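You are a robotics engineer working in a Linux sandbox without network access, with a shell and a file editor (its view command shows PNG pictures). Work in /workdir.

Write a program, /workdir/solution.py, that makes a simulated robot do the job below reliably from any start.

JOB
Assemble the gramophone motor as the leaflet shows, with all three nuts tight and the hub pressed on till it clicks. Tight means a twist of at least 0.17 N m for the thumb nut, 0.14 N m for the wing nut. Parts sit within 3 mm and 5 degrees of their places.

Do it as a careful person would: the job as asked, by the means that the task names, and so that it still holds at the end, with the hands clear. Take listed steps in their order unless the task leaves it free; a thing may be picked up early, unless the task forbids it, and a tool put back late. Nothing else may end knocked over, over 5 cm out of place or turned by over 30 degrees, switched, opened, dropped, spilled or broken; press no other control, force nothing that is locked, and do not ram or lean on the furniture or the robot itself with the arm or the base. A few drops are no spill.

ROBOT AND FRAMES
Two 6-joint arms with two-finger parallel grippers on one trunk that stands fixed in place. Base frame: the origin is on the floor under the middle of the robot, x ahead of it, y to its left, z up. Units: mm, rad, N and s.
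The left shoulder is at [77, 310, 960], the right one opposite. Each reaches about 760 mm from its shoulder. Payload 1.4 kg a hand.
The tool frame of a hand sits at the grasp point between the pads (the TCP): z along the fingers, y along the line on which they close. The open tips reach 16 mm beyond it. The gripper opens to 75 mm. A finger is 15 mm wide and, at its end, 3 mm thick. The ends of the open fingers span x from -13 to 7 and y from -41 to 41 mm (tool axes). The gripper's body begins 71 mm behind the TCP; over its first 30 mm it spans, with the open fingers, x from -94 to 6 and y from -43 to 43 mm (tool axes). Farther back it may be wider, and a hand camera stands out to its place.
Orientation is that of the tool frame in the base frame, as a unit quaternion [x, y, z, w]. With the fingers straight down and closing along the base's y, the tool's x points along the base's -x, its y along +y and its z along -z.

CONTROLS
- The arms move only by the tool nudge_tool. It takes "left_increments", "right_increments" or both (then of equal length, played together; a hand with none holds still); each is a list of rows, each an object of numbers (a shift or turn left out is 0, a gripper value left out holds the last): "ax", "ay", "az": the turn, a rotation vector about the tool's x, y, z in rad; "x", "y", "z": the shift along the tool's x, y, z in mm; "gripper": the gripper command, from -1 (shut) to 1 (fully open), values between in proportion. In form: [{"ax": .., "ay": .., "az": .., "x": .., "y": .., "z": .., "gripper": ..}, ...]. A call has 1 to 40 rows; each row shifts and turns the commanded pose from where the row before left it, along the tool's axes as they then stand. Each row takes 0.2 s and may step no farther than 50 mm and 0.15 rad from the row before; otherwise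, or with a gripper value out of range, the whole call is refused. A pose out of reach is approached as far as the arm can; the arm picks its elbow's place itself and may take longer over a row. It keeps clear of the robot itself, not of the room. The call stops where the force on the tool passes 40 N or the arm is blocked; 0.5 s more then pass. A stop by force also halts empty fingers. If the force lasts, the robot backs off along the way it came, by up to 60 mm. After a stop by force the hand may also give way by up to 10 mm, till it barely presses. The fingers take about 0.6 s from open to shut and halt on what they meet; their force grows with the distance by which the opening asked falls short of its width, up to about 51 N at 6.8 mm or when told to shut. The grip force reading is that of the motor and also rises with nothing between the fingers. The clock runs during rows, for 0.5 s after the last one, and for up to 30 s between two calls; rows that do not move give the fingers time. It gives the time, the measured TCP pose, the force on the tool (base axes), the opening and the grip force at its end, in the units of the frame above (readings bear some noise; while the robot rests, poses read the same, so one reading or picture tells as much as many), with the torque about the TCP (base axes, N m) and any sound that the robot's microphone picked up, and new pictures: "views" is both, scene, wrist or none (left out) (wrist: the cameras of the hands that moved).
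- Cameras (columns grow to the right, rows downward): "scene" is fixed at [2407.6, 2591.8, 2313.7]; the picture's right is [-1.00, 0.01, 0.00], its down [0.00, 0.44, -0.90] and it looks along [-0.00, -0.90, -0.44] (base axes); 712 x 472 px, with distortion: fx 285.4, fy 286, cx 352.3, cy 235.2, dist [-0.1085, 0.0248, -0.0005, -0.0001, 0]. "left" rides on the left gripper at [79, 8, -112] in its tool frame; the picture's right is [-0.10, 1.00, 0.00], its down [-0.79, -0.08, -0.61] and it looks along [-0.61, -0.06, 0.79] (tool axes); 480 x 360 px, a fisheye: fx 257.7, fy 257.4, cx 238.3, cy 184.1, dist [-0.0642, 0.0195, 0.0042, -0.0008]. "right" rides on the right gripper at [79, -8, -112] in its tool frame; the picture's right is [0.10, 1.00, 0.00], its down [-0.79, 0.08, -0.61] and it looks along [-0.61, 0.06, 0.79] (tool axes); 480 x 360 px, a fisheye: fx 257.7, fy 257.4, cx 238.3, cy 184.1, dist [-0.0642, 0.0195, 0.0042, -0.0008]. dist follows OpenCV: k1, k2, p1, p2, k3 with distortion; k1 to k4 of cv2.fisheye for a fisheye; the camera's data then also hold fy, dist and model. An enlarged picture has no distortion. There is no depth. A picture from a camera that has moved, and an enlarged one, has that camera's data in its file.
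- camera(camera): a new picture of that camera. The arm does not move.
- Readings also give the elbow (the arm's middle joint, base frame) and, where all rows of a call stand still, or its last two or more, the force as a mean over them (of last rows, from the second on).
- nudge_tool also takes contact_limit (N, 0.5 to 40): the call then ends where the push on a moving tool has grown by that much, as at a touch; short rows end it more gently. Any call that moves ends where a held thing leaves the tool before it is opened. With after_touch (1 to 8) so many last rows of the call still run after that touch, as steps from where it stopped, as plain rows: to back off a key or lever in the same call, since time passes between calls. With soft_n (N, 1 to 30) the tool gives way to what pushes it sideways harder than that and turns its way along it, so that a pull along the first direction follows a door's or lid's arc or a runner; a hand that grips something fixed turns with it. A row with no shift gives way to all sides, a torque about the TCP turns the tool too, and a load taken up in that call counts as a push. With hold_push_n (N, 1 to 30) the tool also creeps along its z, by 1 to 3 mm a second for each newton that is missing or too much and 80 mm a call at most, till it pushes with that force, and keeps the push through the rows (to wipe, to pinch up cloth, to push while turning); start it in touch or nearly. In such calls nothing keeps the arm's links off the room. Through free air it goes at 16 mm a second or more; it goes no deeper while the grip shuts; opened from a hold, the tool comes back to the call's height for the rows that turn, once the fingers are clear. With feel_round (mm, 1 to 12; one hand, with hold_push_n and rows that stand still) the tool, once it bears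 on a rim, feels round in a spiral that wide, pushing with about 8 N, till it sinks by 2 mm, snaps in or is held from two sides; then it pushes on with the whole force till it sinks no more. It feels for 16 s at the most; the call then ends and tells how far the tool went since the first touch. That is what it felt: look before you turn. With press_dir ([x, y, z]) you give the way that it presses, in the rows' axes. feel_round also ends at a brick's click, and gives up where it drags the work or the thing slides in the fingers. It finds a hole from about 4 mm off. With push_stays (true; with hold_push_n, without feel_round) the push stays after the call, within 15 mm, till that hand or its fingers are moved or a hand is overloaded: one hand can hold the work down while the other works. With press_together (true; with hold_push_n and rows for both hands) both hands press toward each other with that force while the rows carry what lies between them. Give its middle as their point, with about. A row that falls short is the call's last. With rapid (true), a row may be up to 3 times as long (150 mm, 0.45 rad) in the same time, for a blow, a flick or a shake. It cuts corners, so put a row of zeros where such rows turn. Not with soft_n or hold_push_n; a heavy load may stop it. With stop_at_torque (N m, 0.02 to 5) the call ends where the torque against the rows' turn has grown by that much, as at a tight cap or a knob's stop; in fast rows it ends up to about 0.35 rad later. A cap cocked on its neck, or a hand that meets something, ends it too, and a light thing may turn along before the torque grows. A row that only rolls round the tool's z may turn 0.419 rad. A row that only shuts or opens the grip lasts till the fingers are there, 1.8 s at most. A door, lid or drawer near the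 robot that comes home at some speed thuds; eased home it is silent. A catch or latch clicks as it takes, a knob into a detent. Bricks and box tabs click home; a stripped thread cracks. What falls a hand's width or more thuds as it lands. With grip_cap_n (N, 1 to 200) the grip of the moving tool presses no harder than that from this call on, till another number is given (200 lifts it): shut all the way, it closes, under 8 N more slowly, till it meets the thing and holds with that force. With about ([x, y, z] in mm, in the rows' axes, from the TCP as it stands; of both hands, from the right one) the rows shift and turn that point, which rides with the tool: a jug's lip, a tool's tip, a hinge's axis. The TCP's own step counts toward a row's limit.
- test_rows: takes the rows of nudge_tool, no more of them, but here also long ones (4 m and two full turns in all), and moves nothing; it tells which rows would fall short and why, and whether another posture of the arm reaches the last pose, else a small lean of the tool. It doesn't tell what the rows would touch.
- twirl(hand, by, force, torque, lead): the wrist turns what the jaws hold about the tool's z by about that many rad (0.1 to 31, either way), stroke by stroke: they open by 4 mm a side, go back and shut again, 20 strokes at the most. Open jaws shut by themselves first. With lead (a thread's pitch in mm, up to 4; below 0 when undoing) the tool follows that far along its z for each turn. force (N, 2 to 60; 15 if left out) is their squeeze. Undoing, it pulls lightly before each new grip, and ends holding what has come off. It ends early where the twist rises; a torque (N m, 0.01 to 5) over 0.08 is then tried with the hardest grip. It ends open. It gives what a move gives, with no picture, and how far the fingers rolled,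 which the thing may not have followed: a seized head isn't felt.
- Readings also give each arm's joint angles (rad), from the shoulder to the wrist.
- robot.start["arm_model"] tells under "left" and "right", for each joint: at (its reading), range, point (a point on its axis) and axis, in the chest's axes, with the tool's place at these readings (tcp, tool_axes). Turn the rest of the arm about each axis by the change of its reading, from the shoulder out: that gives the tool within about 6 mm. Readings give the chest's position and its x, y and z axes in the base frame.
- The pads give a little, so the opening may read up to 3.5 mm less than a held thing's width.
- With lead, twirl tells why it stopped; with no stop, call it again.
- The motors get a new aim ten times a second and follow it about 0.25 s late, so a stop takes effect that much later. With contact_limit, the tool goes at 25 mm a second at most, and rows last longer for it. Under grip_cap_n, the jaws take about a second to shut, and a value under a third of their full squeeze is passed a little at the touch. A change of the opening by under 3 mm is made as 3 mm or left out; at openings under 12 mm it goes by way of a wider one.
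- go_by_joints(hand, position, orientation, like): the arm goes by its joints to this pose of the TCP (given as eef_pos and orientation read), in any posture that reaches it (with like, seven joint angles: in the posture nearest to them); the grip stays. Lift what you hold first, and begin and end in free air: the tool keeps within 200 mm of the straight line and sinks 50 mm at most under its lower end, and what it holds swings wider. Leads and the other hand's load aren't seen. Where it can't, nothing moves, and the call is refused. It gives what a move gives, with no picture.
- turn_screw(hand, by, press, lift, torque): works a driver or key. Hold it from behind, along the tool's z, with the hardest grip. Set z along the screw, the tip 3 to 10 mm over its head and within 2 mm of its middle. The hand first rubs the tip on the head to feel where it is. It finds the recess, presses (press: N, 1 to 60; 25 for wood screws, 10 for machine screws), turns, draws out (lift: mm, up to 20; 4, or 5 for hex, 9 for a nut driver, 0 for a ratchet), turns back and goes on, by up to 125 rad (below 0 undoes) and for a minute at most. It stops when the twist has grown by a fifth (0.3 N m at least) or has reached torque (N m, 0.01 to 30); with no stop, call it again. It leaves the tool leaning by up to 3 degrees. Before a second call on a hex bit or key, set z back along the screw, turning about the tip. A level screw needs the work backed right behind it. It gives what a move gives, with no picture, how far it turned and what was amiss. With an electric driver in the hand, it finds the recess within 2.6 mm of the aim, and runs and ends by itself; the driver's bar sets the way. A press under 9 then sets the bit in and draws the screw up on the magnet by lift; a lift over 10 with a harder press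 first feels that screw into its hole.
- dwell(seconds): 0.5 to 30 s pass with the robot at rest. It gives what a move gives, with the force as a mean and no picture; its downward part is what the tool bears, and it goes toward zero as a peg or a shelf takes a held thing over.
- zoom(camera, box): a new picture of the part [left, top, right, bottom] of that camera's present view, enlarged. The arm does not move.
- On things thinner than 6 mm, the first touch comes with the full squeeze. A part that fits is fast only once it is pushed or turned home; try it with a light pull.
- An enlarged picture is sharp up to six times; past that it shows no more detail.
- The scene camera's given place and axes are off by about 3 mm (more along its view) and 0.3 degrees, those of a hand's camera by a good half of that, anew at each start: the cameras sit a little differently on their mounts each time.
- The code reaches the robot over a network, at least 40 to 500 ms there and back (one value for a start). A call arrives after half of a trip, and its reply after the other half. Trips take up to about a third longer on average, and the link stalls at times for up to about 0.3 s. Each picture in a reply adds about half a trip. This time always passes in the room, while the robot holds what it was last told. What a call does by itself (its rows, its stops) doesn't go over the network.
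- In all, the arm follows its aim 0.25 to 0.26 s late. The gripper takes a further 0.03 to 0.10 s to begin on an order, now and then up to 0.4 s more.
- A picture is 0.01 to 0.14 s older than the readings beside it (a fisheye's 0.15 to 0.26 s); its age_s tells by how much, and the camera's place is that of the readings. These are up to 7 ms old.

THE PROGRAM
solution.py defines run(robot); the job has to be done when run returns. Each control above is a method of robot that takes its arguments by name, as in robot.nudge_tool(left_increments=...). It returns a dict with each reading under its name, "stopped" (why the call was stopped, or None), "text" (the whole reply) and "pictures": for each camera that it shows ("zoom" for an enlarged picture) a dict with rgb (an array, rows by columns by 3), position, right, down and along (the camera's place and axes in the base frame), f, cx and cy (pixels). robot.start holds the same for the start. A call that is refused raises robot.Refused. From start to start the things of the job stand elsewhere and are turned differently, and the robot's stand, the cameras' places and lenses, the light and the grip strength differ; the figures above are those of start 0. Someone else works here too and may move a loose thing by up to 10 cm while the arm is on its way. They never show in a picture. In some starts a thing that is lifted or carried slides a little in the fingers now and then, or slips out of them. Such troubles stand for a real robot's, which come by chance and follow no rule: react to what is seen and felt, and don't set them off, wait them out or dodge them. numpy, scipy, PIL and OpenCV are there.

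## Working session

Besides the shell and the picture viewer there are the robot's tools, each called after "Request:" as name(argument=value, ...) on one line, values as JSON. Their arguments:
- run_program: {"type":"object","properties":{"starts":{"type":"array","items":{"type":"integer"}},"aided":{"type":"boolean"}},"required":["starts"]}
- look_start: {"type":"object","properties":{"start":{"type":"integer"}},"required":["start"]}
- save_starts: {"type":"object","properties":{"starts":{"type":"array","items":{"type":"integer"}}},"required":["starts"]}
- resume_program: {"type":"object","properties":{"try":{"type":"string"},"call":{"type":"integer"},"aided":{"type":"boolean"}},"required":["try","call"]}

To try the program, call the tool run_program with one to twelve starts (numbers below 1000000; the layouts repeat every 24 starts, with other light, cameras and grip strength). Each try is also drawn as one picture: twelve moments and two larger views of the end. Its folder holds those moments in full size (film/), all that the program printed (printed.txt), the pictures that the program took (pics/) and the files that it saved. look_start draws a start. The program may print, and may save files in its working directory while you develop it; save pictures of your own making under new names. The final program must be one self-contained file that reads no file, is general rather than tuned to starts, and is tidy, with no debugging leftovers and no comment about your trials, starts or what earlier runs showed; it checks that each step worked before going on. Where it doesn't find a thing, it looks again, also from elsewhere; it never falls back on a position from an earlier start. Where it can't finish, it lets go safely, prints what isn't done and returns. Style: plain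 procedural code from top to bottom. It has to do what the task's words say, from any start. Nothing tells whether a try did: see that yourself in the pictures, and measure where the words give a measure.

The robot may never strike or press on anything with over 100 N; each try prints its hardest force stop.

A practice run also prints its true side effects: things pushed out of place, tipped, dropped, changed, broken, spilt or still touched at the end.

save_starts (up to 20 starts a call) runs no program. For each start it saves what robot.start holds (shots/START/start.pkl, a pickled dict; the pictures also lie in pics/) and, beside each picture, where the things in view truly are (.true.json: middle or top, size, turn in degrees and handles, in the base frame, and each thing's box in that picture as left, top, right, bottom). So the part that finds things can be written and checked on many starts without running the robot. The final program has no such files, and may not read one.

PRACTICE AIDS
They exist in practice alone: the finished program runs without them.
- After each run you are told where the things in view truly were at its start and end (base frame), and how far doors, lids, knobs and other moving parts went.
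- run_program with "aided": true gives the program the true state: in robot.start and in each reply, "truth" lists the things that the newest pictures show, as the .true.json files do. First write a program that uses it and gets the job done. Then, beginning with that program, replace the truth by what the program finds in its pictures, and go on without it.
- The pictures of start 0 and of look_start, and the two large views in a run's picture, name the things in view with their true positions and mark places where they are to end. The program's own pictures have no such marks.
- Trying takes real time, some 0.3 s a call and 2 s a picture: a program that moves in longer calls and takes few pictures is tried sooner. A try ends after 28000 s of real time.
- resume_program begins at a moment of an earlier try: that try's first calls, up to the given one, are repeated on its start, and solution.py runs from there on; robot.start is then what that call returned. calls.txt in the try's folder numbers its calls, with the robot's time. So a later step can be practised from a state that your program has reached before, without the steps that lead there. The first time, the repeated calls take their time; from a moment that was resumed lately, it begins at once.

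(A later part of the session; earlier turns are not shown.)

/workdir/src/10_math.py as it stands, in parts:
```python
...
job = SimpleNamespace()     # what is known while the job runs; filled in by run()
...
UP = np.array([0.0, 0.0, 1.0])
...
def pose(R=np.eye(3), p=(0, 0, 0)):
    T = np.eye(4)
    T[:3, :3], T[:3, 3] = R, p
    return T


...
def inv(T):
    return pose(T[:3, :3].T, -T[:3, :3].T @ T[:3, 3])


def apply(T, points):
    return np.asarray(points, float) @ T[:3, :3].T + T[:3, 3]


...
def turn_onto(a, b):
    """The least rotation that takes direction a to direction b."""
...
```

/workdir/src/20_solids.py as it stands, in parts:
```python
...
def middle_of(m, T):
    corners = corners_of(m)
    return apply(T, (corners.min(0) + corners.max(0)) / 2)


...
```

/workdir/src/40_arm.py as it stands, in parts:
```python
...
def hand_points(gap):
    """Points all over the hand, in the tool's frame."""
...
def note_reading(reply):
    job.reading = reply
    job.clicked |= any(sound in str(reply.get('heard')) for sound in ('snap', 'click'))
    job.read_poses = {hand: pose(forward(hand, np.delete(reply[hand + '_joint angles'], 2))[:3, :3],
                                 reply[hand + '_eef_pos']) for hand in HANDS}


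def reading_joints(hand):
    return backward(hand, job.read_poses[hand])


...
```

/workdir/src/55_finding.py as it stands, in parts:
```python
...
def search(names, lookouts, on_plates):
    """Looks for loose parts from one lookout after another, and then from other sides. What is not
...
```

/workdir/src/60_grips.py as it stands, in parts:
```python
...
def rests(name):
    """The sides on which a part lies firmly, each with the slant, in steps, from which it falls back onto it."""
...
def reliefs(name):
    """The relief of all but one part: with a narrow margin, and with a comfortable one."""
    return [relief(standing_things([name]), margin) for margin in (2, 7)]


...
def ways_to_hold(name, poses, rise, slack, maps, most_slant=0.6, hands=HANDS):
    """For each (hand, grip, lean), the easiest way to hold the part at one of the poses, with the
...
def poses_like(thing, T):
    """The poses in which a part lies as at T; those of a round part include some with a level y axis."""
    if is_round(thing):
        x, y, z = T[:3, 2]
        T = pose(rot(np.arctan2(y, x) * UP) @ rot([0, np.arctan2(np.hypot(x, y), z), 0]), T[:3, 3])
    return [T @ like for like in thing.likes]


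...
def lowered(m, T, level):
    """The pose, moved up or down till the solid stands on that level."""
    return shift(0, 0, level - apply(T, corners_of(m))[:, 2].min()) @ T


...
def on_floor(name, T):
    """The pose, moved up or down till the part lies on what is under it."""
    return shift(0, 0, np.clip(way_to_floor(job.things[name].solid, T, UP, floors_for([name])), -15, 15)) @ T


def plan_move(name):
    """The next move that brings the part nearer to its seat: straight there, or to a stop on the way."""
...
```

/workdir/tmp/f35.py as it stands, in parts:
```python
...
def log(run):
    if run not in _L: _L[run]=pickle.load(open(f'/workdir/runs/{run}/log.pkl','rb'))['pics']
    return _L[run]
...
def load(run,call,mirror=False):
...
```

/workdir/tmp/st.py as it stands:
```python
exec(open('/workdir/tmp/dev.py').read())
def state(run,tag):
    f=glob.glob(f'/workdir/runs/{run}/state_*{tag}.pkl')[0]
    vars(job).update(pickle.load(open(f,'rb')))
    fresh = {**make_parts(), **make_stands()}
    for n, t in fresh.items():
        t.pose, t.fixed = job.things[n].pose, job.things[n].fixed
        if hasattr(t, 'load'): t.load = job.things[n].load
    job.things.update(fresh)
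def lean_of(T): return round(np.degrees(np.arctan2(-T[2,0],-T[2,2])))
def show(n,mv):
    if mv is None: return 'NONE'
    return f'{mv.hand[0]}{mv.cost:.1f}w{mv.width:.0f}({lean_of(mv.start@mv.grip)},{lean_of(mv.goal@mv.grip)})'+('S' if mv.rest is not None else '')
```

```bash
cd /workdir && cat > tmp/w2.py <<'E'
exec(open('/workdir/tmp/st.py').read())
state('037_start54','ratchet'); name='wing nut'; th=job.things[name]
t=time.time(); mv=plan_move(name); print(show(name,mv),time.time()-t)
T=mv.start@mv.grip; P=apply(T,hand_points(th.grips[0].width+12)); print(mv.start.round(2),mv.grip.round(2),P[:,2].min(), apply(inv(mv.grip),mv.centre))
maps=reliefs(name)
picks=ways_to_hold(name,poses_like(th,on_floor(name,th.pose)),45,12,maps)
for k,w in picks.items():
    if k[1]<2 and k[0]=='left': print(k,round(w.cost,1),round(w.lift,1),w.up.round(2))
E
python3 tmp/w2.py | head -50
```

```text
l4.5w42(39,-50) 0.9679629802703857
[[  0.01  -0.16  -0.99 -87.13]
 [  0.07   0.99  -0.15  82.29]
 [  1.    -0.07   0.02   8.25]
 [  0.     0.     0.     1.  ]] [[-0.64  0.   -0.77 10.21]
 [ 0.    1.    0.   -0.23]
 [ 0.77  0.   -0.64 19.84]
 [ 0.    0.    0.    1.  ]] 0.5 [ 2.09  0.23 11.57]
('left', 0, 57) 1.8 2.4 [-0.24 -0.07 -0.97]
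('left', 0, 58) 1.0 2.7 [-0.33 -0.07 -0.94]
('left', 0, 59) 1.1 2.9 [-0.41 -0.07 -0.91]
('left', 0, 60) 1.3 3.1 [-0.48 -0.07 -0.87]
('left', 0, 61) 1.6 3.3 [-0.56 -0.07 -0.83]
('left', 0, 62) 1.8 3.3 [-0.63 -0.07 -0.77]
('left', 0, 63) 2.4 3.3 [-0.69 -0.07 -0.72]
('left', 0, 64) 3.2 3.2 [-0.75 -0.07 -0.65]
('left', 0, 65) 4.0 3.1 [-0.81 -0.07 -0.59]
('left', 1, 57) 1.8 2.4 [-0.24 -0.07 -0.97]
('left', 1, 58) 1.0 2.7 [-0.33 -0.07 -0.94]
('left', 1, 59) 1.1 2.9 [-0.41 -0.07 -0.91]
('left', 1, 60) 1.3 3.1 [-0.48 -0.07 -0.87]
('left', 1, 61) 1.6 3.3 [-0.56 -0.07 -0.83]
('left', 1, 62) 1.8 3.3 [-0.63 -0.07 -0.77]
('left', 1, 63) 2.4 3.3 [-0.69 -0.07 -0.72]
('left', 1, 64) 3.2 3.2 [-0.75 -0.07 -0.65]
('left', 1, 65) 4.0 3.1 [-0.81 -0.07 -0.59]
```

```bash
cd /workdir && cat > tmp/w2.py <<'E'
exec(open('/workdir/tmp/st.py').read())
state('037_start54','ratchet'); name='wing nut'; th=job.things[name]
print(rests(name))
side=rests(name)[0][0]
for side,_ in rests(name):
    T=pose(turn_onto(side,-UP)); T=lowered(th.solid,T,0); print(T[2].round(2), middle_of(th.solid,T))
L=pickle.load(open(f'/workdir/runs/037_start54/log.pkl','rb'))
th.pose=[p for p in L['pics'] if p['call']==526][0]['poses'][name][0]; print(th.pose.round(2))
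t=time.time(); mv=plan_move(name); print(show(name,mv),time.time()-t)
T=mv.start@mv.grip; P=apply(T,hand_points(th.grips[0].width+12)); print(mv.start.round(2),mv.grip.round(2),P[:,2].min(), apply(inv(mv.grip),mv.centre))
for c in (528,538):
    print([p for p in L['pics'] if p['call']==c][0]['poses'][name][0].round(2))
E
python3 tmp/w2.py | head -50
```

```text
[(array([-0.99,  0.16,  0.  ]), 3), (array([-0.85,  0.  ,  0.53]), 0), (array([ 0.,  0., -1.]), 6), (array([-0., -0.,  1.]), 0)]
[ 0.99 -0.16  0.    7.9 ] [-10.37   1.64   7.9 ]
[ 0.85  0.   -0.53 12.9 ] [-8.88  0.    7.3 ]
[0. 0. 1. 0.] [-0.  -0.  10.5]
[-0. -0. -1. 21.] [ 0.   0.  10.5]
[[ -0.06  -0.35  -0.93 -71.2 ]
 [  0.15   0.92  -0.36 254.26]
 [  0.99  -0.16   0.     7.9 ]
 [  0.     0.     0.     1.  ]]
l5.1w42(40,-50) 6.945744276046753
[[ -0.06  -0.35  -0.93 -71.2 ]
 [  0.15   0.92  -0.36 254.26]
 [  0.99  -0.16   0.     7.9 ]
 [  0.     0.     0.     1.  ]] [[-0.64  0.   -0.77 13.2 ]
 [ 0.    1.    0.   -1.  ]
 [ 0.77  0.   -0.64 19.79]
 [ 0.    0.    0.    1.  ]] 0.5000000000000036 [ 4.05  1.   13.83]
[[ -0.11  -0.34  -0.93 -68.34]
 [  0.25   0.9   -0.36 255.67]
 [  0.96  -0.27  -0.02   7.42]
 [  0.     0.     0.     1.  ]]
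[[ -0.1   -0.33  -0.94 -69.23]
 [  0.26   0.9   -0.35 256.41]
 [  0.96  -0.28  -0.01   8.13]
 [  0.     0.     0.     1.  ]]
```

```bash
cd /workdir && tmp/f 037_start49 488 502 190; tmp/f 037_start68 432 449 190; cat > tmp/w3.py <<'E'
exec(open('/workdir/tmp/st.py').read())
for run,a,b in (('037_start49',491,498),('037_start68',437,444)):
    state(run,'survey')
    L=pickle.load(open(f'/workdir/runs/{run}/log.pkl','rb'))
    for m in L['moves']:
        if a<=m['call']<=b:
            h='left' if 'left_increments' in m['args'] else 'right'; r=m['rep']; job.clicked=False; note_reading(r)
            P=apply(job.read_poses[h],hand_points(25.)); i=P[:,0].argmin()
            print(m['call'],h,r[h+'_eef_pos'],P[i].round(0),np.round(reading_joints(h),2),r[h+'_elbow'],r['text'][:0],r.get('stopped'))
    print([ (k,v) for k,v in m['rep'].items() if k not in ('text',) and 'left' not in k and 'right' not in k])
    print([mm for mm in L['moves'] if mm['call']==b-2][0]['rep']['text'][:600])
E
python3 tmp/w3.py
```

```text
[488 t=830] ov154 HEIGHT ratchet -0.0 score 0.50 [0.4 49.4 90. ] head -74 tilt 0 TRUE [0. 49. 90.] d [-0. -0. 0.] yaw -33.0 tilt 0
[488 t=830] checkpoint ratchet
[488 t=830] PLAN wing nut right cost 12.5 leans 14 -4 from [-154.17 -43.15 -3.79] to [-99. 37.5 7.9] head 81 tilt 90 
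[490 t=844] travel right miss [-0.1 -0.7 -1.3 -0.2 -0.1 0.4] gap 32.1 
[491 t=844] ov155 identify right ['wing nut'] [-154.17 -43.15 -3.79] -> True (wing nut merit 0.48 score 0.56 [-154.3 -43. -2.1] head 5 tilt 89 TRUE [-153. -42. -3.] d [1. 1. -1.] yaw 180.0 t
[493 t=849] ov156 refit right wing nut score 0.58/393 moved [-0.9 -1.1 1.2 0. -0.7 0.4] [-155.2 -44.1 -0.9] head -175 tilt 89 TRUE [-153. -42. -3.] d [2. 2. -2.] yaw 180.0 tilt 90
[494 t=850] steer drop 0.0 miss [4.9 -1.5 -14.4 0.1 -1. 0.9] z 30.7 slack 24.0 Fz 0.2
[495 t=851] steer drop 0.0 miss [4.9 -1.5 -14.4 0.1 -1. 0.9] z 30.7 slack 35.6 Fz -0.2
[496 t=852] steer drop 0.0 miss [4.9 -1.5 -14.4 0.1 -1. 0.9] z 30.7 slack 47.2 Fz 0.1
[497 t=853] steer drop 0.0 miss [4.9 -1.5 -14.4 0.1 -1. 0.9] z 30.7 slack 58.9 Fz -0.2
[501 t=860] took wing nut False gap 26.0 grip force 0.0
[501 t=860] PLAN wing nut left cost 13.3 leans -3 -29 from [-155.19 -44.11 -1.38] to [-81. 297. 7.9] head 81 tilt 90 
[432 t=727] ov134 HEIGHT ratchet 0.0 score 0.45 [0.4 49.5 90. ] head -59 tilt 0 TRUE [0. 50. 90.] d [-0. 0. -0.] yaw -82.0 tilt 0
[432 t=727] checkpoint ratchet
[432 t=727] PLAN wing nut right cost 13.8 leans 17 -9 from [-150.55 -209.89 -0.95] to [-99. 85.5 7.9] head 81 tilt 90 
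[434 t=740] travel right miss [-2.5 2.1 -2.1 0.2 0.3 0.1] gap 31.1 
[435 t=740] ov135 identify right ['wing nut'] [-150.55 -209.89 -0.95] -> True (wing nut merit 0.33 score 0.41 [-147.8 -209.8 -2.4] head 176 tilt 79 TRUE [-148. -210. -2.] d [-0. -0. 0.] yaw 
[435 t=740] took wing nut False gap 31.1 grip force 0.0
[435 t=740] PLAN wing nut right cost 13.1 leans 21 -4 from [-147.77 -209.8 -1.92] to [-99. 85.5 7.9] head 81 tilt 90 
[436 t=750] travel right miss [0.8 1.2 0.5 -0.1 -0.1 -0.1] gap 31.1 
[437 t=750] ov136 identify right ['wing nut'] [-147.77 -209.8 -1.92] -> True (wing nut merit 0.44 score 0.56 [-149.6 -210. -1.7] head 172 tilt 76 TRUE [-148. -210. -2.] d [2. 0. -0.] yaw 136
[439 t=754] ov137 refit right wing nut score 0.60/397 moved [-0.2 0.3 0.6 0.1 0.2 -0. ] [-149.8 -209.7 -1.1] head 172 tilt 76 TRUE [-148. -210. -2.] d [2. -0. -1.] yaw 136.0 tilt 75
[440 t=755] steer drop 0.0 miss [13. -3.1 -30.8 -0.6 -1.6 -0.5] z 44.8 slack 54.3 Fz 0.9
[441 t=756] steer drop 0.0 miss [13. -3. -30.8 -0.6 -1.6 -0.5] z 44.8 slack 79.1 Fz 1.3
[442 t=757] steer drop 0.0 miss [13. -3. -30.8 -0.6 -1.6 -0.5] z 44.8 slack 104.0 Fz 0.7
[443 t=758] steer drop 0.0 miss [13. -3. -30.8 -0.6 -1.6 -0.5] z 44.8 slack 128.8 Fz 0.8
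[447 t=766] took wing nut False gap 25.9 grip force 0.0
[447 t=766] PLAN wing nut right cost 14.0 leans 1 -29 from [-149.79 -209.69 -1.13] to [-99. 85.5 7.9] head 141 tilt 90 
[449 t=777] travel right miss [-1.4 -1.3 -3.6 0.2 0.3 -0.3] gap 31.8 
492 right [297.1, -80.9, 784.6] [152. -96. 863.] [0.76 0.34 2.28 0.24 1.79 0.82] [139.2, -225.1, 1209.1]  None
494 right [297.9, -80.7, 782.9] [153. -96. 861.] [0.76 0.35 2.27 0.23 1.79 0.82] [140.0, -224.0, 1208.0]  None
495 right [297.9, -80.7, 782.9] [153. -96. 861.] [0.76 0.35 2.27 0.23 1.79 0.82] [140.0, -224.0, 1208.0]  None
496 right [297.9, -80.7, 782.9] [153. -96. 861.] [0.76 0.35 2.27 0.23 1.79 0.82] [140.0, -224.0, 1208.0]  None
497 right [297.9, -80.7, 782.9] [153. -96. 861.] [0.76 0.35 2.27 0.23 1.79 0.82] [140.0, -224.0, 1208.0]  None
498 right [298.7, -80.2, 783.0] [153. -95. 860.] [0.76 0.35 2.28 0.22 1.8  0.82] [140.0, -224.0, 1208.0]  None
[('stopped', None), ('clock', 1096.0), ('chest position', [0.1, 0.0, 959.9]), ('chest axes', [[1.0, 0.0, 0.0], [0.0, 1.0, 0.0], [0.0, 0.0, 1.0]])]
clock: 851.8
left_eef_pos: [256.0, 416.4, 994.9]
left_orientation: [-0.03, 1.0, -0.004, -0.003]
left_ft_force: [0.2, 0.3, 1.1]
left_wrist_torque: [0.02, -0.03, 0.02]
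left_finger_gap: 46.2
left_gripper_force: 0.0
left_joint angles: [-0.463, -0.009, 0.0, 1.777, 1.381, 1.567, -0.401]
left_elbow: [76.0, 307.9, 1224.0]
right_eef_pos: [297.9, -80.7, 782.9]
right_orientation: [0.047, 0.983, 0.024, 0.178]
right_ft_force: [-1.1, -0.1, 0.1]
right_wrist_torque: [-0.01, 0.04, 0.0]
right_finger_gap: 25.1
right_gripper_force: 0.1
right_joint angles: [0.761, 0.349, 0.0, 2.276, 0.232, 1.792, 0.824]
right_elbo
438 right [292.6, -293.0, 794.4] [ 154. -233.  862.] [-0.03 -0.07  2.77  0.    1.64  0.65] [61.0, -299.9, 1222.9]  None
440 right [292.3, -292.4, 791.8] [ 153. -232.  858.] [-0.03 -0.06  2.78 -0.03  1.64  0.65] [63.0, -299.8, 1222.9]  None
441 right [292.3, -292.5, 791.8] [ 153. -232.  858.] [-0.03 -0.06  2.78 -0.03  1.64  0.65] [63.0, -299.8, 1222.9]  None
442 right [292.3, -292.5, 791.8] [ 153. -232.  858.] [-0.03 -0.06  2.78 -0.03  1.64  0.65] [63.0, -299.8, 1222.9]  None
443 right [292.3, -292.5, 791.8] [ 153. -232.  858.] [-0.03 -0.06  2.78 -0.03  1.64  0.65] [63.0, -299.8, 1222.9]  None
444 right [292.3, -292.6, 791.8] [ 153. -233.  858.] [-0.03 -0.06  2.78 -0.03  1.64  0.65] [63.0, -299.8, 1222.9]  None
[('stopped', None), ('clock', 998.5), ('chest position', [-0.1, -0.2, 960.0]), ('chest axes', [[1.0, 0.0, 0.0], [0.0, 1.0, 0.0], [0.0, 0.0, 1.0]])]
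clock: 757.0
left_eef_pos: [258.8, 413.9, 992.1]
left_orientation: [-0.001, 1.0, -0.008, -0.003]
left_ft_force: [0.2, 0.3, 0.5]
left_wrist_torque: [-0.03, 0.02, -0.03]
left_finger_gap: 46.5
left_gripper_force: 0.0
left_joint angles: [-0.445, -0.003, 0.0, 1.782, 1.374, 1.559, -0.445]
left_elbow: [77.0, 307.8, 1224.1]
right_eef_pos: [292.3, -292.5, 791.8]
right_orientation: [0.333, 0.916, 0.034, 0.222]
right_ft_force: [-0.4, -0.5, 0.7]
right_wrist_torque: [0.03, -0.01, 0.05]
right_finger_gap: 25.2
right_gripper_force: 0.0
right_joint angles: [-0.031, -0.065, 0.0, 2.78, -0.023, 1.642, 0.649]
righ
```

```bash
cd /workdir && tmp/g 037_start54 303 318 "PLAN|identify|took|held|refit"; echo; tmp/g 037_start57 286 302 "PLAN|identify|took|held|refit"; echo; grep -h "HEIGHT wing" runs/037_start*/printed.txt | sed 's/ r=[0-9/]*//; s/  */ /g' | cut -c1-130
```

```text
[303] PLAN left thumb nut left cost 1.7 leans -1 30 from [-153.88 161.8 0.26] to SEAT
[305] ov109 id left -> True (left thumb nut merit 0.47 score 0.52 [-152.1 166.4 -3.2] head 81 tilt 23 d [0. -2. 0.] yaw 160.0 tilt 24)
[305] took left thumb nut False gap 43.7 grip force 0.0
[305] PLAN left thumb nut left cost 1.7 leans 7 -10 from [-152.12 166.37 -3.16] to SEAT
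[307] ov110 id left -> True (left thumb nut merit 0.37 score 0.43 [-150.5 165.1 -3.4] head -3 tilt 37 d [-1. -1. 0.] yaw 160.0 tilt 24)
[307] took left thumb nut False gap 43.7 grip force 0.1
[307] PLAN left thumb nut left cost 2.0 leans 13 -20 from [-150.55 165.07 -2.38] to SEAT
[309] ov111 id left -> True (left thumb nut merit 0.42 score 0.47 [-152.3 165.1 -3.1] head -39 tilt 24 d [0. -1. 0.] yaw 160.0 tilt 24)
[309] took left thumb nut False gap 43.7 grip force 0.1
[309] PLAN left thumb nut left cost 1.7 leans 7 -10 from [-152.3 165.08 -3.1 ] to SEAT
[311] ov112 id left -> True (left thumb nut merit 0.34 score 0.40 [-151.3 165.9 -3.3] head -44 tilt 24 d [-1. -2. 0.] yaw 160.0 tilt 24)
[313] ov113 refit left left thumb nut score 0.40/247 moved [-1.9 0.5 0.6 0. -0.1 -0.1] [-153.2 166.5 -2.7] head -43 tilt 24 d [1. -2. -0.] yaw 160.0 tilt 24
[317] took left thumb nut True gap 21.2 grip force 56.2

[286] PLAN left thumb nut left cost 2.2 leans 15 15 from [-153.82 173.32 -5.19] to SEAT
[288] ov110 id left -> True (left thumb nut merit 0.43 score 0.55 [-151. 173.1 -2. ] head -117 tilt 32 d [0. -2. -0.] yaw 13.0 tilt 32)
[288] took left thumb nut False gap 43.8 grip force 0.0
[288] PLAN left thumb nut left cost 1.9 leans 9 -20 from [-151.01 173.06 -1.96] to SEAT
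[290] ov111 id left -> True (left thumb nut merit 0.44 score 0.52 [-149. 170.1 -4.1] head -81 tilt 40 d [-2. 1. 2.] yaw 13.0 tilt 32)
[290] took left thumb nut False gap 43.8 grip force 0.0
[290] PLAN left thumb nut right cost 2.2 leans -1 35 from [-148.97 170.13 -2.08] to SEAT
[293] ov112 id right -> True (left thumb nut merit 0.39 score 0.44 [-149. 169. -1.5] head -76 tilt 35 d [-2. 2. -0.] yaw 13.0 tilt 32)
[293] took left thumb nut False gap 42.9 grip force 0.0
[293] PLAN left thumb nut right cost 1.9 leans -1 30 from [-148.97 169.03 -1.52] to SEAT
[295] ov113 id right -> True (left thumb nut merit 0.45 score 0.50 [-148.8 169.2 -2.1] head 2 tilt 34 d [-2. 2. 0.] yaw 13.0 tilt 32)
[297] ov114 refit right left thumb nut score 0.46/270 moved [-0. -0.9 0.6 0.1 0.5 -0.3] [-148.8 168.3 -1.5] head 130 tilt 34 d [-2. 3. -1.] yaw 13.0 tilt 32
[301] took left thumb nut True gap 21.3 grip force 56.9

[552 t=941] ov168 HEIGHT wing nut 8.5 score 0.56 [ 0.1 50.1 113. ] head -149 tilt 0 TRUE [ 0. 50. 113.] d [-0. -0. -0.] yaw 121.0 
[605 t=1048] ov186 HEIGHT wing nut 0.4 score 0.56 [ 0.6 50.4 104.9] head -150 tilt 0 TRUE [ 0. 50. 105.] d [-1. -0. 0.] yaw 120.0 
[486 t=799] ov146 HEIGHT wing nut 7.6 score 0.53 [ -0.3 51.2 112.1] head -151 tilt 0 TRUE [ 0. 50. 113.] d [ 0. -1. 1.] yaw 118.0 
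[543 t=912] ov165 HEIGHT wing nut 0.5 score 0.56 [ 0.1 50.9 105. ] head -149 tilt 0 TRUE [ 0. 50. 105.] d [-0. -1. -0.] yaw 121.0 
[499 t=914] ov153 HEIGHT wing nut 7.7 score 0.59 [ -0.2 50.4 112.2] head -151 tilt 0 TRUE [ 0. 50. 113.] d [ 0. -0. 1.] yaw 119.0 
[552 t=1028] ov171 HEIGHT wing nut -0.0 score 0.60 [ 0.4 50.6 104.5] head -150 tilt 0 TRUE [ 0. 50. 105.] d [-0. -1. 1.] yaw 120.0
[609 t=1370] ov193 HEIGHT wing nut 7.5 score 0.54 [ 0.2 50. 112. ] head -150 tilt 0 TRUE [ 0. 50. 113.] d [-0. -0. 1.] yaw -60.0 t
[656 t=1479] ov209 HEIGHT wing nut 0.4 score 0.57 [ 0.4 50.5 104.9] head -149 tilt 0 TRUE [ 0. 50. 105.] d [-0. -0. 0.] yaw -60.0 
[603 t=1220] ov180 HEIGHT wing nut 7.8 score 0.60 [ 0.2 49.4 112.3] head -30 tilt 0 TRUE [ 0. 50. 113.] d [-0. 1. 1.] yaw 60.0 til
[654 t=1332] ov197 HEIGHT wing nut 0.6 score 0.53 [ 1. 49.3 105.1] head -29 tilt 0 TRUE [ 0. 50. 105.] d [-1. 1. -0.] yaw 61.0 til
[553 t=834] ov168 HEIGHT wing nut 7.4 score 0.56 [ 0.1 50.6 111.9] head -152 tilt 0 TRUE [ 0. 50. 113.] d [-0. -1. 1.] yaw 118.0 t
[603 t=928] ov185 HEIGHT wing nut 0.3 score 0.54 [ 0.3 50.8 104.8] head -150 tilt 0 TRUE [ 0. 50. 105.] d [-0. -1. 0.] yaw 120.0 t
[493 t=1019] ov163 HEIGHT wing nut 8.2 score 0.61 [ -0.1 50.4 112.7] head -151 tilt 0 TRUE [ 0. 50. 113.] d [ 0. -0. 0.] yaw 119.0
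[540 t=1128] ov179 HEIGHT wing nut 0.3 score 0.63 [ 0.6 50.8 104.8] head -150 tilt 0 TRUE [ 0. 50. 105.] d [-1. -1. 0.] yaw 120.0 
[492 t=885] ov155 HEIGHT wing nut 7.6 score 0.56 [ 0.3 50.8 112.1] head -150 tilt 0 TRUE [ 0. 50. 113.] d [-0. -1. 1.] yaw 120.0 t
[548 t=1002] ov174 HEIGHT wing nut 3.1 score 0.56 [ 1.1 49.4 107.6] head -149 tilt 0 TRUE [ 0. 50. 105.] d [-1. 1. -3.] yaw 121.0 
[504 t=912] ov154 HEIGHT wing nut 7.2 score 0.55 [ 0. 49.9 111.7] head -151 tilt 0 TRUE [ 0. 50. 113.] d [-0. 0. 1.] yaw 119.0 til
[554 t=1016] ov171 HEIGHT wing nut 0.0 score 0.57 [ 0.9 50.2 104.5] head -151 tilt 0 TRUE [ 0. 50. 105.] d [-1. -0. 0.] yaw 119.0 
[530 t=1033] ov164 HEIGHT wing nut 7.6 score 0.62 [ 1. 49.3 112.1] head 149 tilt 0 TRUE [ 0. 50. 113.] d [-1. 1. 1.] yaw 59.0 tilt
[580 t=1143] ov181 HEIGHT wing nut 0.3 score 0.64 [ 0.9 50.1 104.8] head 151 tilt 0 TRUE [ 0. 50. 105.] d [-1. -0. 0.] yaw 61.0 ti
[491 t=851] ov148 HEIGHT wing nut 7.0 score 0.56 [ 0.4 49.2 111.5] head 146 tilt 0 TRUE [ 0. 50. 113.] d [-0. 1. 1.] yaw 56.0 tilt
[541 t=954] ov165 HEIGHT wing nut 2.3 score 0.53 [ 1.8 50.1 106.8] head 147 tilt 0 TRUE [ 0. 50. 105.] d [-2. -0. -2.] yaw 57.0 ti
[515 t=893] ov151 HEIGHT wing nut 5.3 score 0.60 [ -0.3 50.7 109.8] head -158 tilt 0 TRUE [ 0. 50. 113.] d [ 0. -1. 3.] yaw -69.0 
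[562 t=997] ov167 HEIGHT wing nut -0.0 score 0.60 [ 0.3 50.5 104.5] head -150 tilt 0 TRUE [ 0. 50. 105.] d [-0. -1. 1.] yaw -60.0 
```

```bash
cd /workdir && tmp/g 037_start50 552 597 "held|bed_offset|touch_down|pressed|HEARD|lowered" 190; echo; tmp/g 037_start56 477 560 "held|bed_offset|touch_down|lowered" 190
```

```text
[555] ov168 held hub True score 0.55 moved [0.3 0.2 -0.5 0. 0.1 -0. ] gap 46.6 [-3.3 -31.4 133.3] head 30 tilt 1 d [-1. -2. -0.] yaw -160.0 tilt 1
[556] ov169 bed_offset right score 0.54/1379 moved [-1.1 -0.3 1.4 0. -0.2 -0.2] 
[558] ov170 bed_offset right score 0.53/1387 moved [-0.2 0.2 0.1 0. -0. 0. ] 
[562] touch_down False goal [-7.11 -34.7 116.3 ]
[563] ov171 held hub True score 0.57 moved [0.2 0.1 -0.3 0.1 0. -0. ] gap 46.6 [0.3 -30.4 122. ] head 30 tilt 1 d [-0. -2. -0.] yaw -161.0 tilt 1
[564] ov172 bed_offset right score 0.54/1366 moved [-0.7 -0.2 -0.3 -0.1 0.2 0.2] 
[569] touch_down False goal [-7.75 -34.53 115.17]
[570] ov173 held hub True score 0.58 moved [0.1 -0. -0.2 0. 0.1 -0. ] gap 46.6 [-0.7 -30. 122.4] head 31 tilt 1 d [-0. -0. -0.] yaw -159.0 tilt 1
[571] ov174 bed_offset right score 0.54/1348 moved [-0. -0.7 -0.5 -0.1 0.2 0. ] 
[576] touch_down False goal [-6.47 -34.42 115.44]
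[577] ov175 held hub True score 0.58 moved [0.1 -0. -0.1 0. 0.1 -0. ] gap 46.6 [-0.2 -29.7 122.5] head 30 tilt 1 d [-1. -0. -0.] yaw -160.0 tilt 1
[578] ov176 bed_offset right score 0.54/1352 moved [0.2 -1.6 -0.3 -0.1 0.1 -0.1] 
[582] touch_down False goal [-7.86 -36.7 115.46]
[583] ov177 held hub True score 0.58 moved [0.1 -0. -0.1 0. 0.1 -0. ] gap 46.6 [-1.3 -32.8 122.3] head 30 tilt 1 d [-1. -0. -0.] yaw -160.0 tilt 1
[584] ov178 bed_offset right score 0.54/1365 moved [0.5 -1.7 -0.4 -0. 0.1 -0.1] 
[588] touch_down True goal [-6.5 -35.93 115.24]
[589] lowered, height 0.6
[592] HEARD snap
[592] pressed True [-0.8 0. 13.6]
[596] ov179 bed_offset right score 0.55/1366 moved [-0.5 -1.4 2.1 0. 0. -0.3] 

[479] ov148 held wing nut True score 0.49 moved [1.2 0.1 0.6 -0.2 -0.3 0.2] gap 40.6 [0.7 52.8 126.6] head -150 tilt 0 d [1. -1. 0.] yaw 119.0 tilt 3
[480] ov149 bed_offset left score 0.68/600 moved [-1.3 -0.3 1.1 0. 0.1 0. ] 
[482] ov150 bed_offset left score 0.68/612 moved [-0.4 -0.8 -0.1 -0.1 -0. 0.5] 
[490] touch_down False goal [-15.5 40.82 112.53]
[491] ov151 held wing nut True score 0.44 moved [0.1 0. -0. 0. -0.2 -0.1] gap 40.6 [-1.9 50. 114. ] head -149 tilt 1 d [-0. -2. 2.] yaw 119.0 tilt 3
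[492] ov152 bed_offset left score 0.66/661 moved [0.9 2.2 -0.7 0.1 0.2 -0.3] 
[498] touch_down False goal [-14.2 42.23 110.51]
[499] ov153 held wing nut True score 0.44 moved [0. 0. -0. -0.1 -0.2 0. ] gap 40.6 [-0.1 49.8 114.8] head -150 tilt 1 d [-1. -3. 1.] yaw 119.0 tilt 3
[500] ov154 bed_offset left score 0.65/655 moved [1.6 2.8 -0.3 0.1 0.1 -0.2] 
[506] touch_down False goal [-13.02 44.28 111.21]
[507] ov155 held wing nut True score 0.47 moved [0. 0. 0. -0.1 -0.2 0. ] gap 40.6 [1.9 51.5 114.6] head -150 tilt 1 d [-1. -2. 1.] yaw 119.0 tilt 3
[508] ov156 bed_offset left score 0.65/624 moved [1.6 2.8 -0.3 0.1 0.1 -0.2] 
[514] touch_down False goal [-15.48 43.39 111.03]
[515] ov157 held wing nut True score 0.47 moved [-0.7 0. 1. -0.2 2.5 -0.1] gap 40.6 [-1.5 50.6 111.3] head -150 tilt 2 d [0. -1. 3.] yaw 119.0 tilt 5
[516] ov158 bed_offset left score 0.65/645 moved [0.1 0.7 -0.8 0.1 0.2 -0.4] 
[522] touch_down False goal [-14.91 43.5 110.57]
[523] ov159 held wing nut True score 0.47 moved [-0. 0.1 0. -0. -0.1 -0. ] gap 40.6 [-1.1 50.9 113.8] head -150 tilt 0 d [0. -2. 2.] yaw 119.0 tilt 3
[524] ov160 bed_offset left score 0.66/676 moved [1.5 2.5 -0.2 0.1 0.1 -0.2] 
[527] touch_down False goal [-14.98 45.14 111.71]
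[528] ov161 held wing nut True score 0.48 moved [0. 0. -0. -0. -0. -0.] gap 40.6 [-1.4 51.7 113.7] head -150 tilt 0 d [-1. -3. 2.] yaw 119.0 tilt 3
[529] ov162 bed_offset left score 0.67/684 moved [1.7 2.4 -0.1 0.1 0.1 -0.2] 
[534] touch_down False goal [-12.58 43.81 111.59]
[535] ov163 held wing nut True score 0.48 moved [-0. -0. 0. 0. -0.1 -0.1] gap 40.6 [0.8 52.4 112.8] head -149 tilt 0 d [0. -2. 2.] yaw 119.0 tilt 3
[536] ov164 bed_offset left score 0.65/659 moved [1.4 2.5 -0.4 0.1 0.1 -0.2] 
[540] touch_down False goal [-11.28 45.62 110.76]
[541] ov165 held wing nut True score 0.49 moved [0. -0. -0. -0. -0.1 0. ] gap 40.6 [2.2 53.5 113.5] head -150 tilt 1 d [-0. -2. 2.] yaw 119.0 tilt 3
[542] ov166 bed_offset left score 0.66/637 moved [1.4 2.1 -0.1 0.1 0.1 -0.3] 
[547] touch_down True goal [-15.27 42.1 111.43]
[548] lowered, height 1.9
[552] ov167 bed_offset left score 0.65/930 moved [-1.2 -0.6 1.6 -0.1 0.2 0. ] 
[555] ov169 bed_offset left score 0.57/1189 moved [-1.1 1. 1. -0.4 -0.3 0.6] 
```

```bash
cd /workdir && cat > tmp/tq.py <<'E'
import re,glob,sys
for f in sorted(glob.glob(f'/workdir/runs/{sys.argv[1]}_start*/printed.txt')):
    out=[];cur=None
    for l in open(f):
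        if 'TURN ' in l: cur=[]; name=l.split('TURN ')[1][:5]; prev=0; tot=0
        m=re.search(r'swing to (\S+) at (\S+) gap (\S+)/(\S+) grip (\S+) stop (\S+) .* Tz (\S+)',l)
        if m and cur is not None:
            at=float(m[2]); g=float(m[3])
            if float(m[5])>3: tot+=prev-at
            if m[6]=='True' or g==0: cur.append(f"{'H' if g==0 else 'l'}{prev-at:.0f}{'' if m[6]=='True' else '~'}/{m[7]}")
            prev=at
        if 'HEIGHT' in l and cur is not None: out.append(f'{name} {tot/360:.1f}t '+' '.join(cur)); cur=None
    print(f.split('/')[-2][4:],' | '.join(out))
E
python3 tmp/tq.py 037; ls runs/037_start49 | grep -v "^ov_\|state"
```

```text
start49 left  6.2t l131/-0.03 H22/-0.05 | right 6.2t l129/-0.07 H16/0.04 | wing  6.0t l17/-0.14 H20/0.02
start50 left  6.5t l191/-0.04 H10/0.09 | right 6.2t l155/-0.02 H6/0.11 | wing  6.0t l85/-0.2 H15/-0.08
start51 left  6.2t l143/-0.04 H19/0.02 | right 6.2t l163/-0.05 H10/-0.05 | wing  6.0t l17/-0.15 H16/-0.03
start54 left  6.2t l142/0.04 H5/0.03 | right 6.2t l125/-0.08 H21/-0.06 | wing  6.0t l180/0.01 H17/0.01
start55 left  6.2t l139/-0.06 H15/0.04 | right 6.2t l149/-0.04 H3/0.06 | wing  6.0t l55/-0.13 H15/-0.03
start56 left  6.2t l156/-0.06 H4/0.04 | right 6.2t l141/-0.06 H11/0.0 | wing  6.0t l8/-0.17 H11/-0.02
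start57 left  6.1t l118/-0.08 H16/-0.04 | right 6.2t l132/-0.08 H31/-0.05 | wing  6.0t l178/-0.09 H13/-0.03
start61 left  6.2t l131/-0.13 H24/-0.02 | right 6.2t l135/-0.09 H20/0.02 | wing  6.0t l12/-0.17 H13/0.0
start63 left  6.2t l138/-0.07 H7/-0.07 | right 6.2t l151/-0.07 H5/0.07 | wing  6.0t l10/-0.14 H8/-0.03
start66 left  6.2t l128/-0.15 H21/-0.04 | right 6.2t l126/-0.07 H20/-0.03 | wing  6.0t l72/-0.17 H11/-0.01
start68 left  6.2t l89/0.0 H6/0.01 | right 6.2t l97/0.02 H68~/0.06 l166/-0.08 H41/-0.08 | wing  6.0t l133/-0.21 H18/-0.03
start69 left  6.2t l141/-0.09 H17/0.09 | right 6.1t l109/-0.1 H13/0.05 | wing  6.0t l179/-0.14 H14/0.02
calls.txt
film
film.png
log.pkl
pics
printed.txt
solution.py
```

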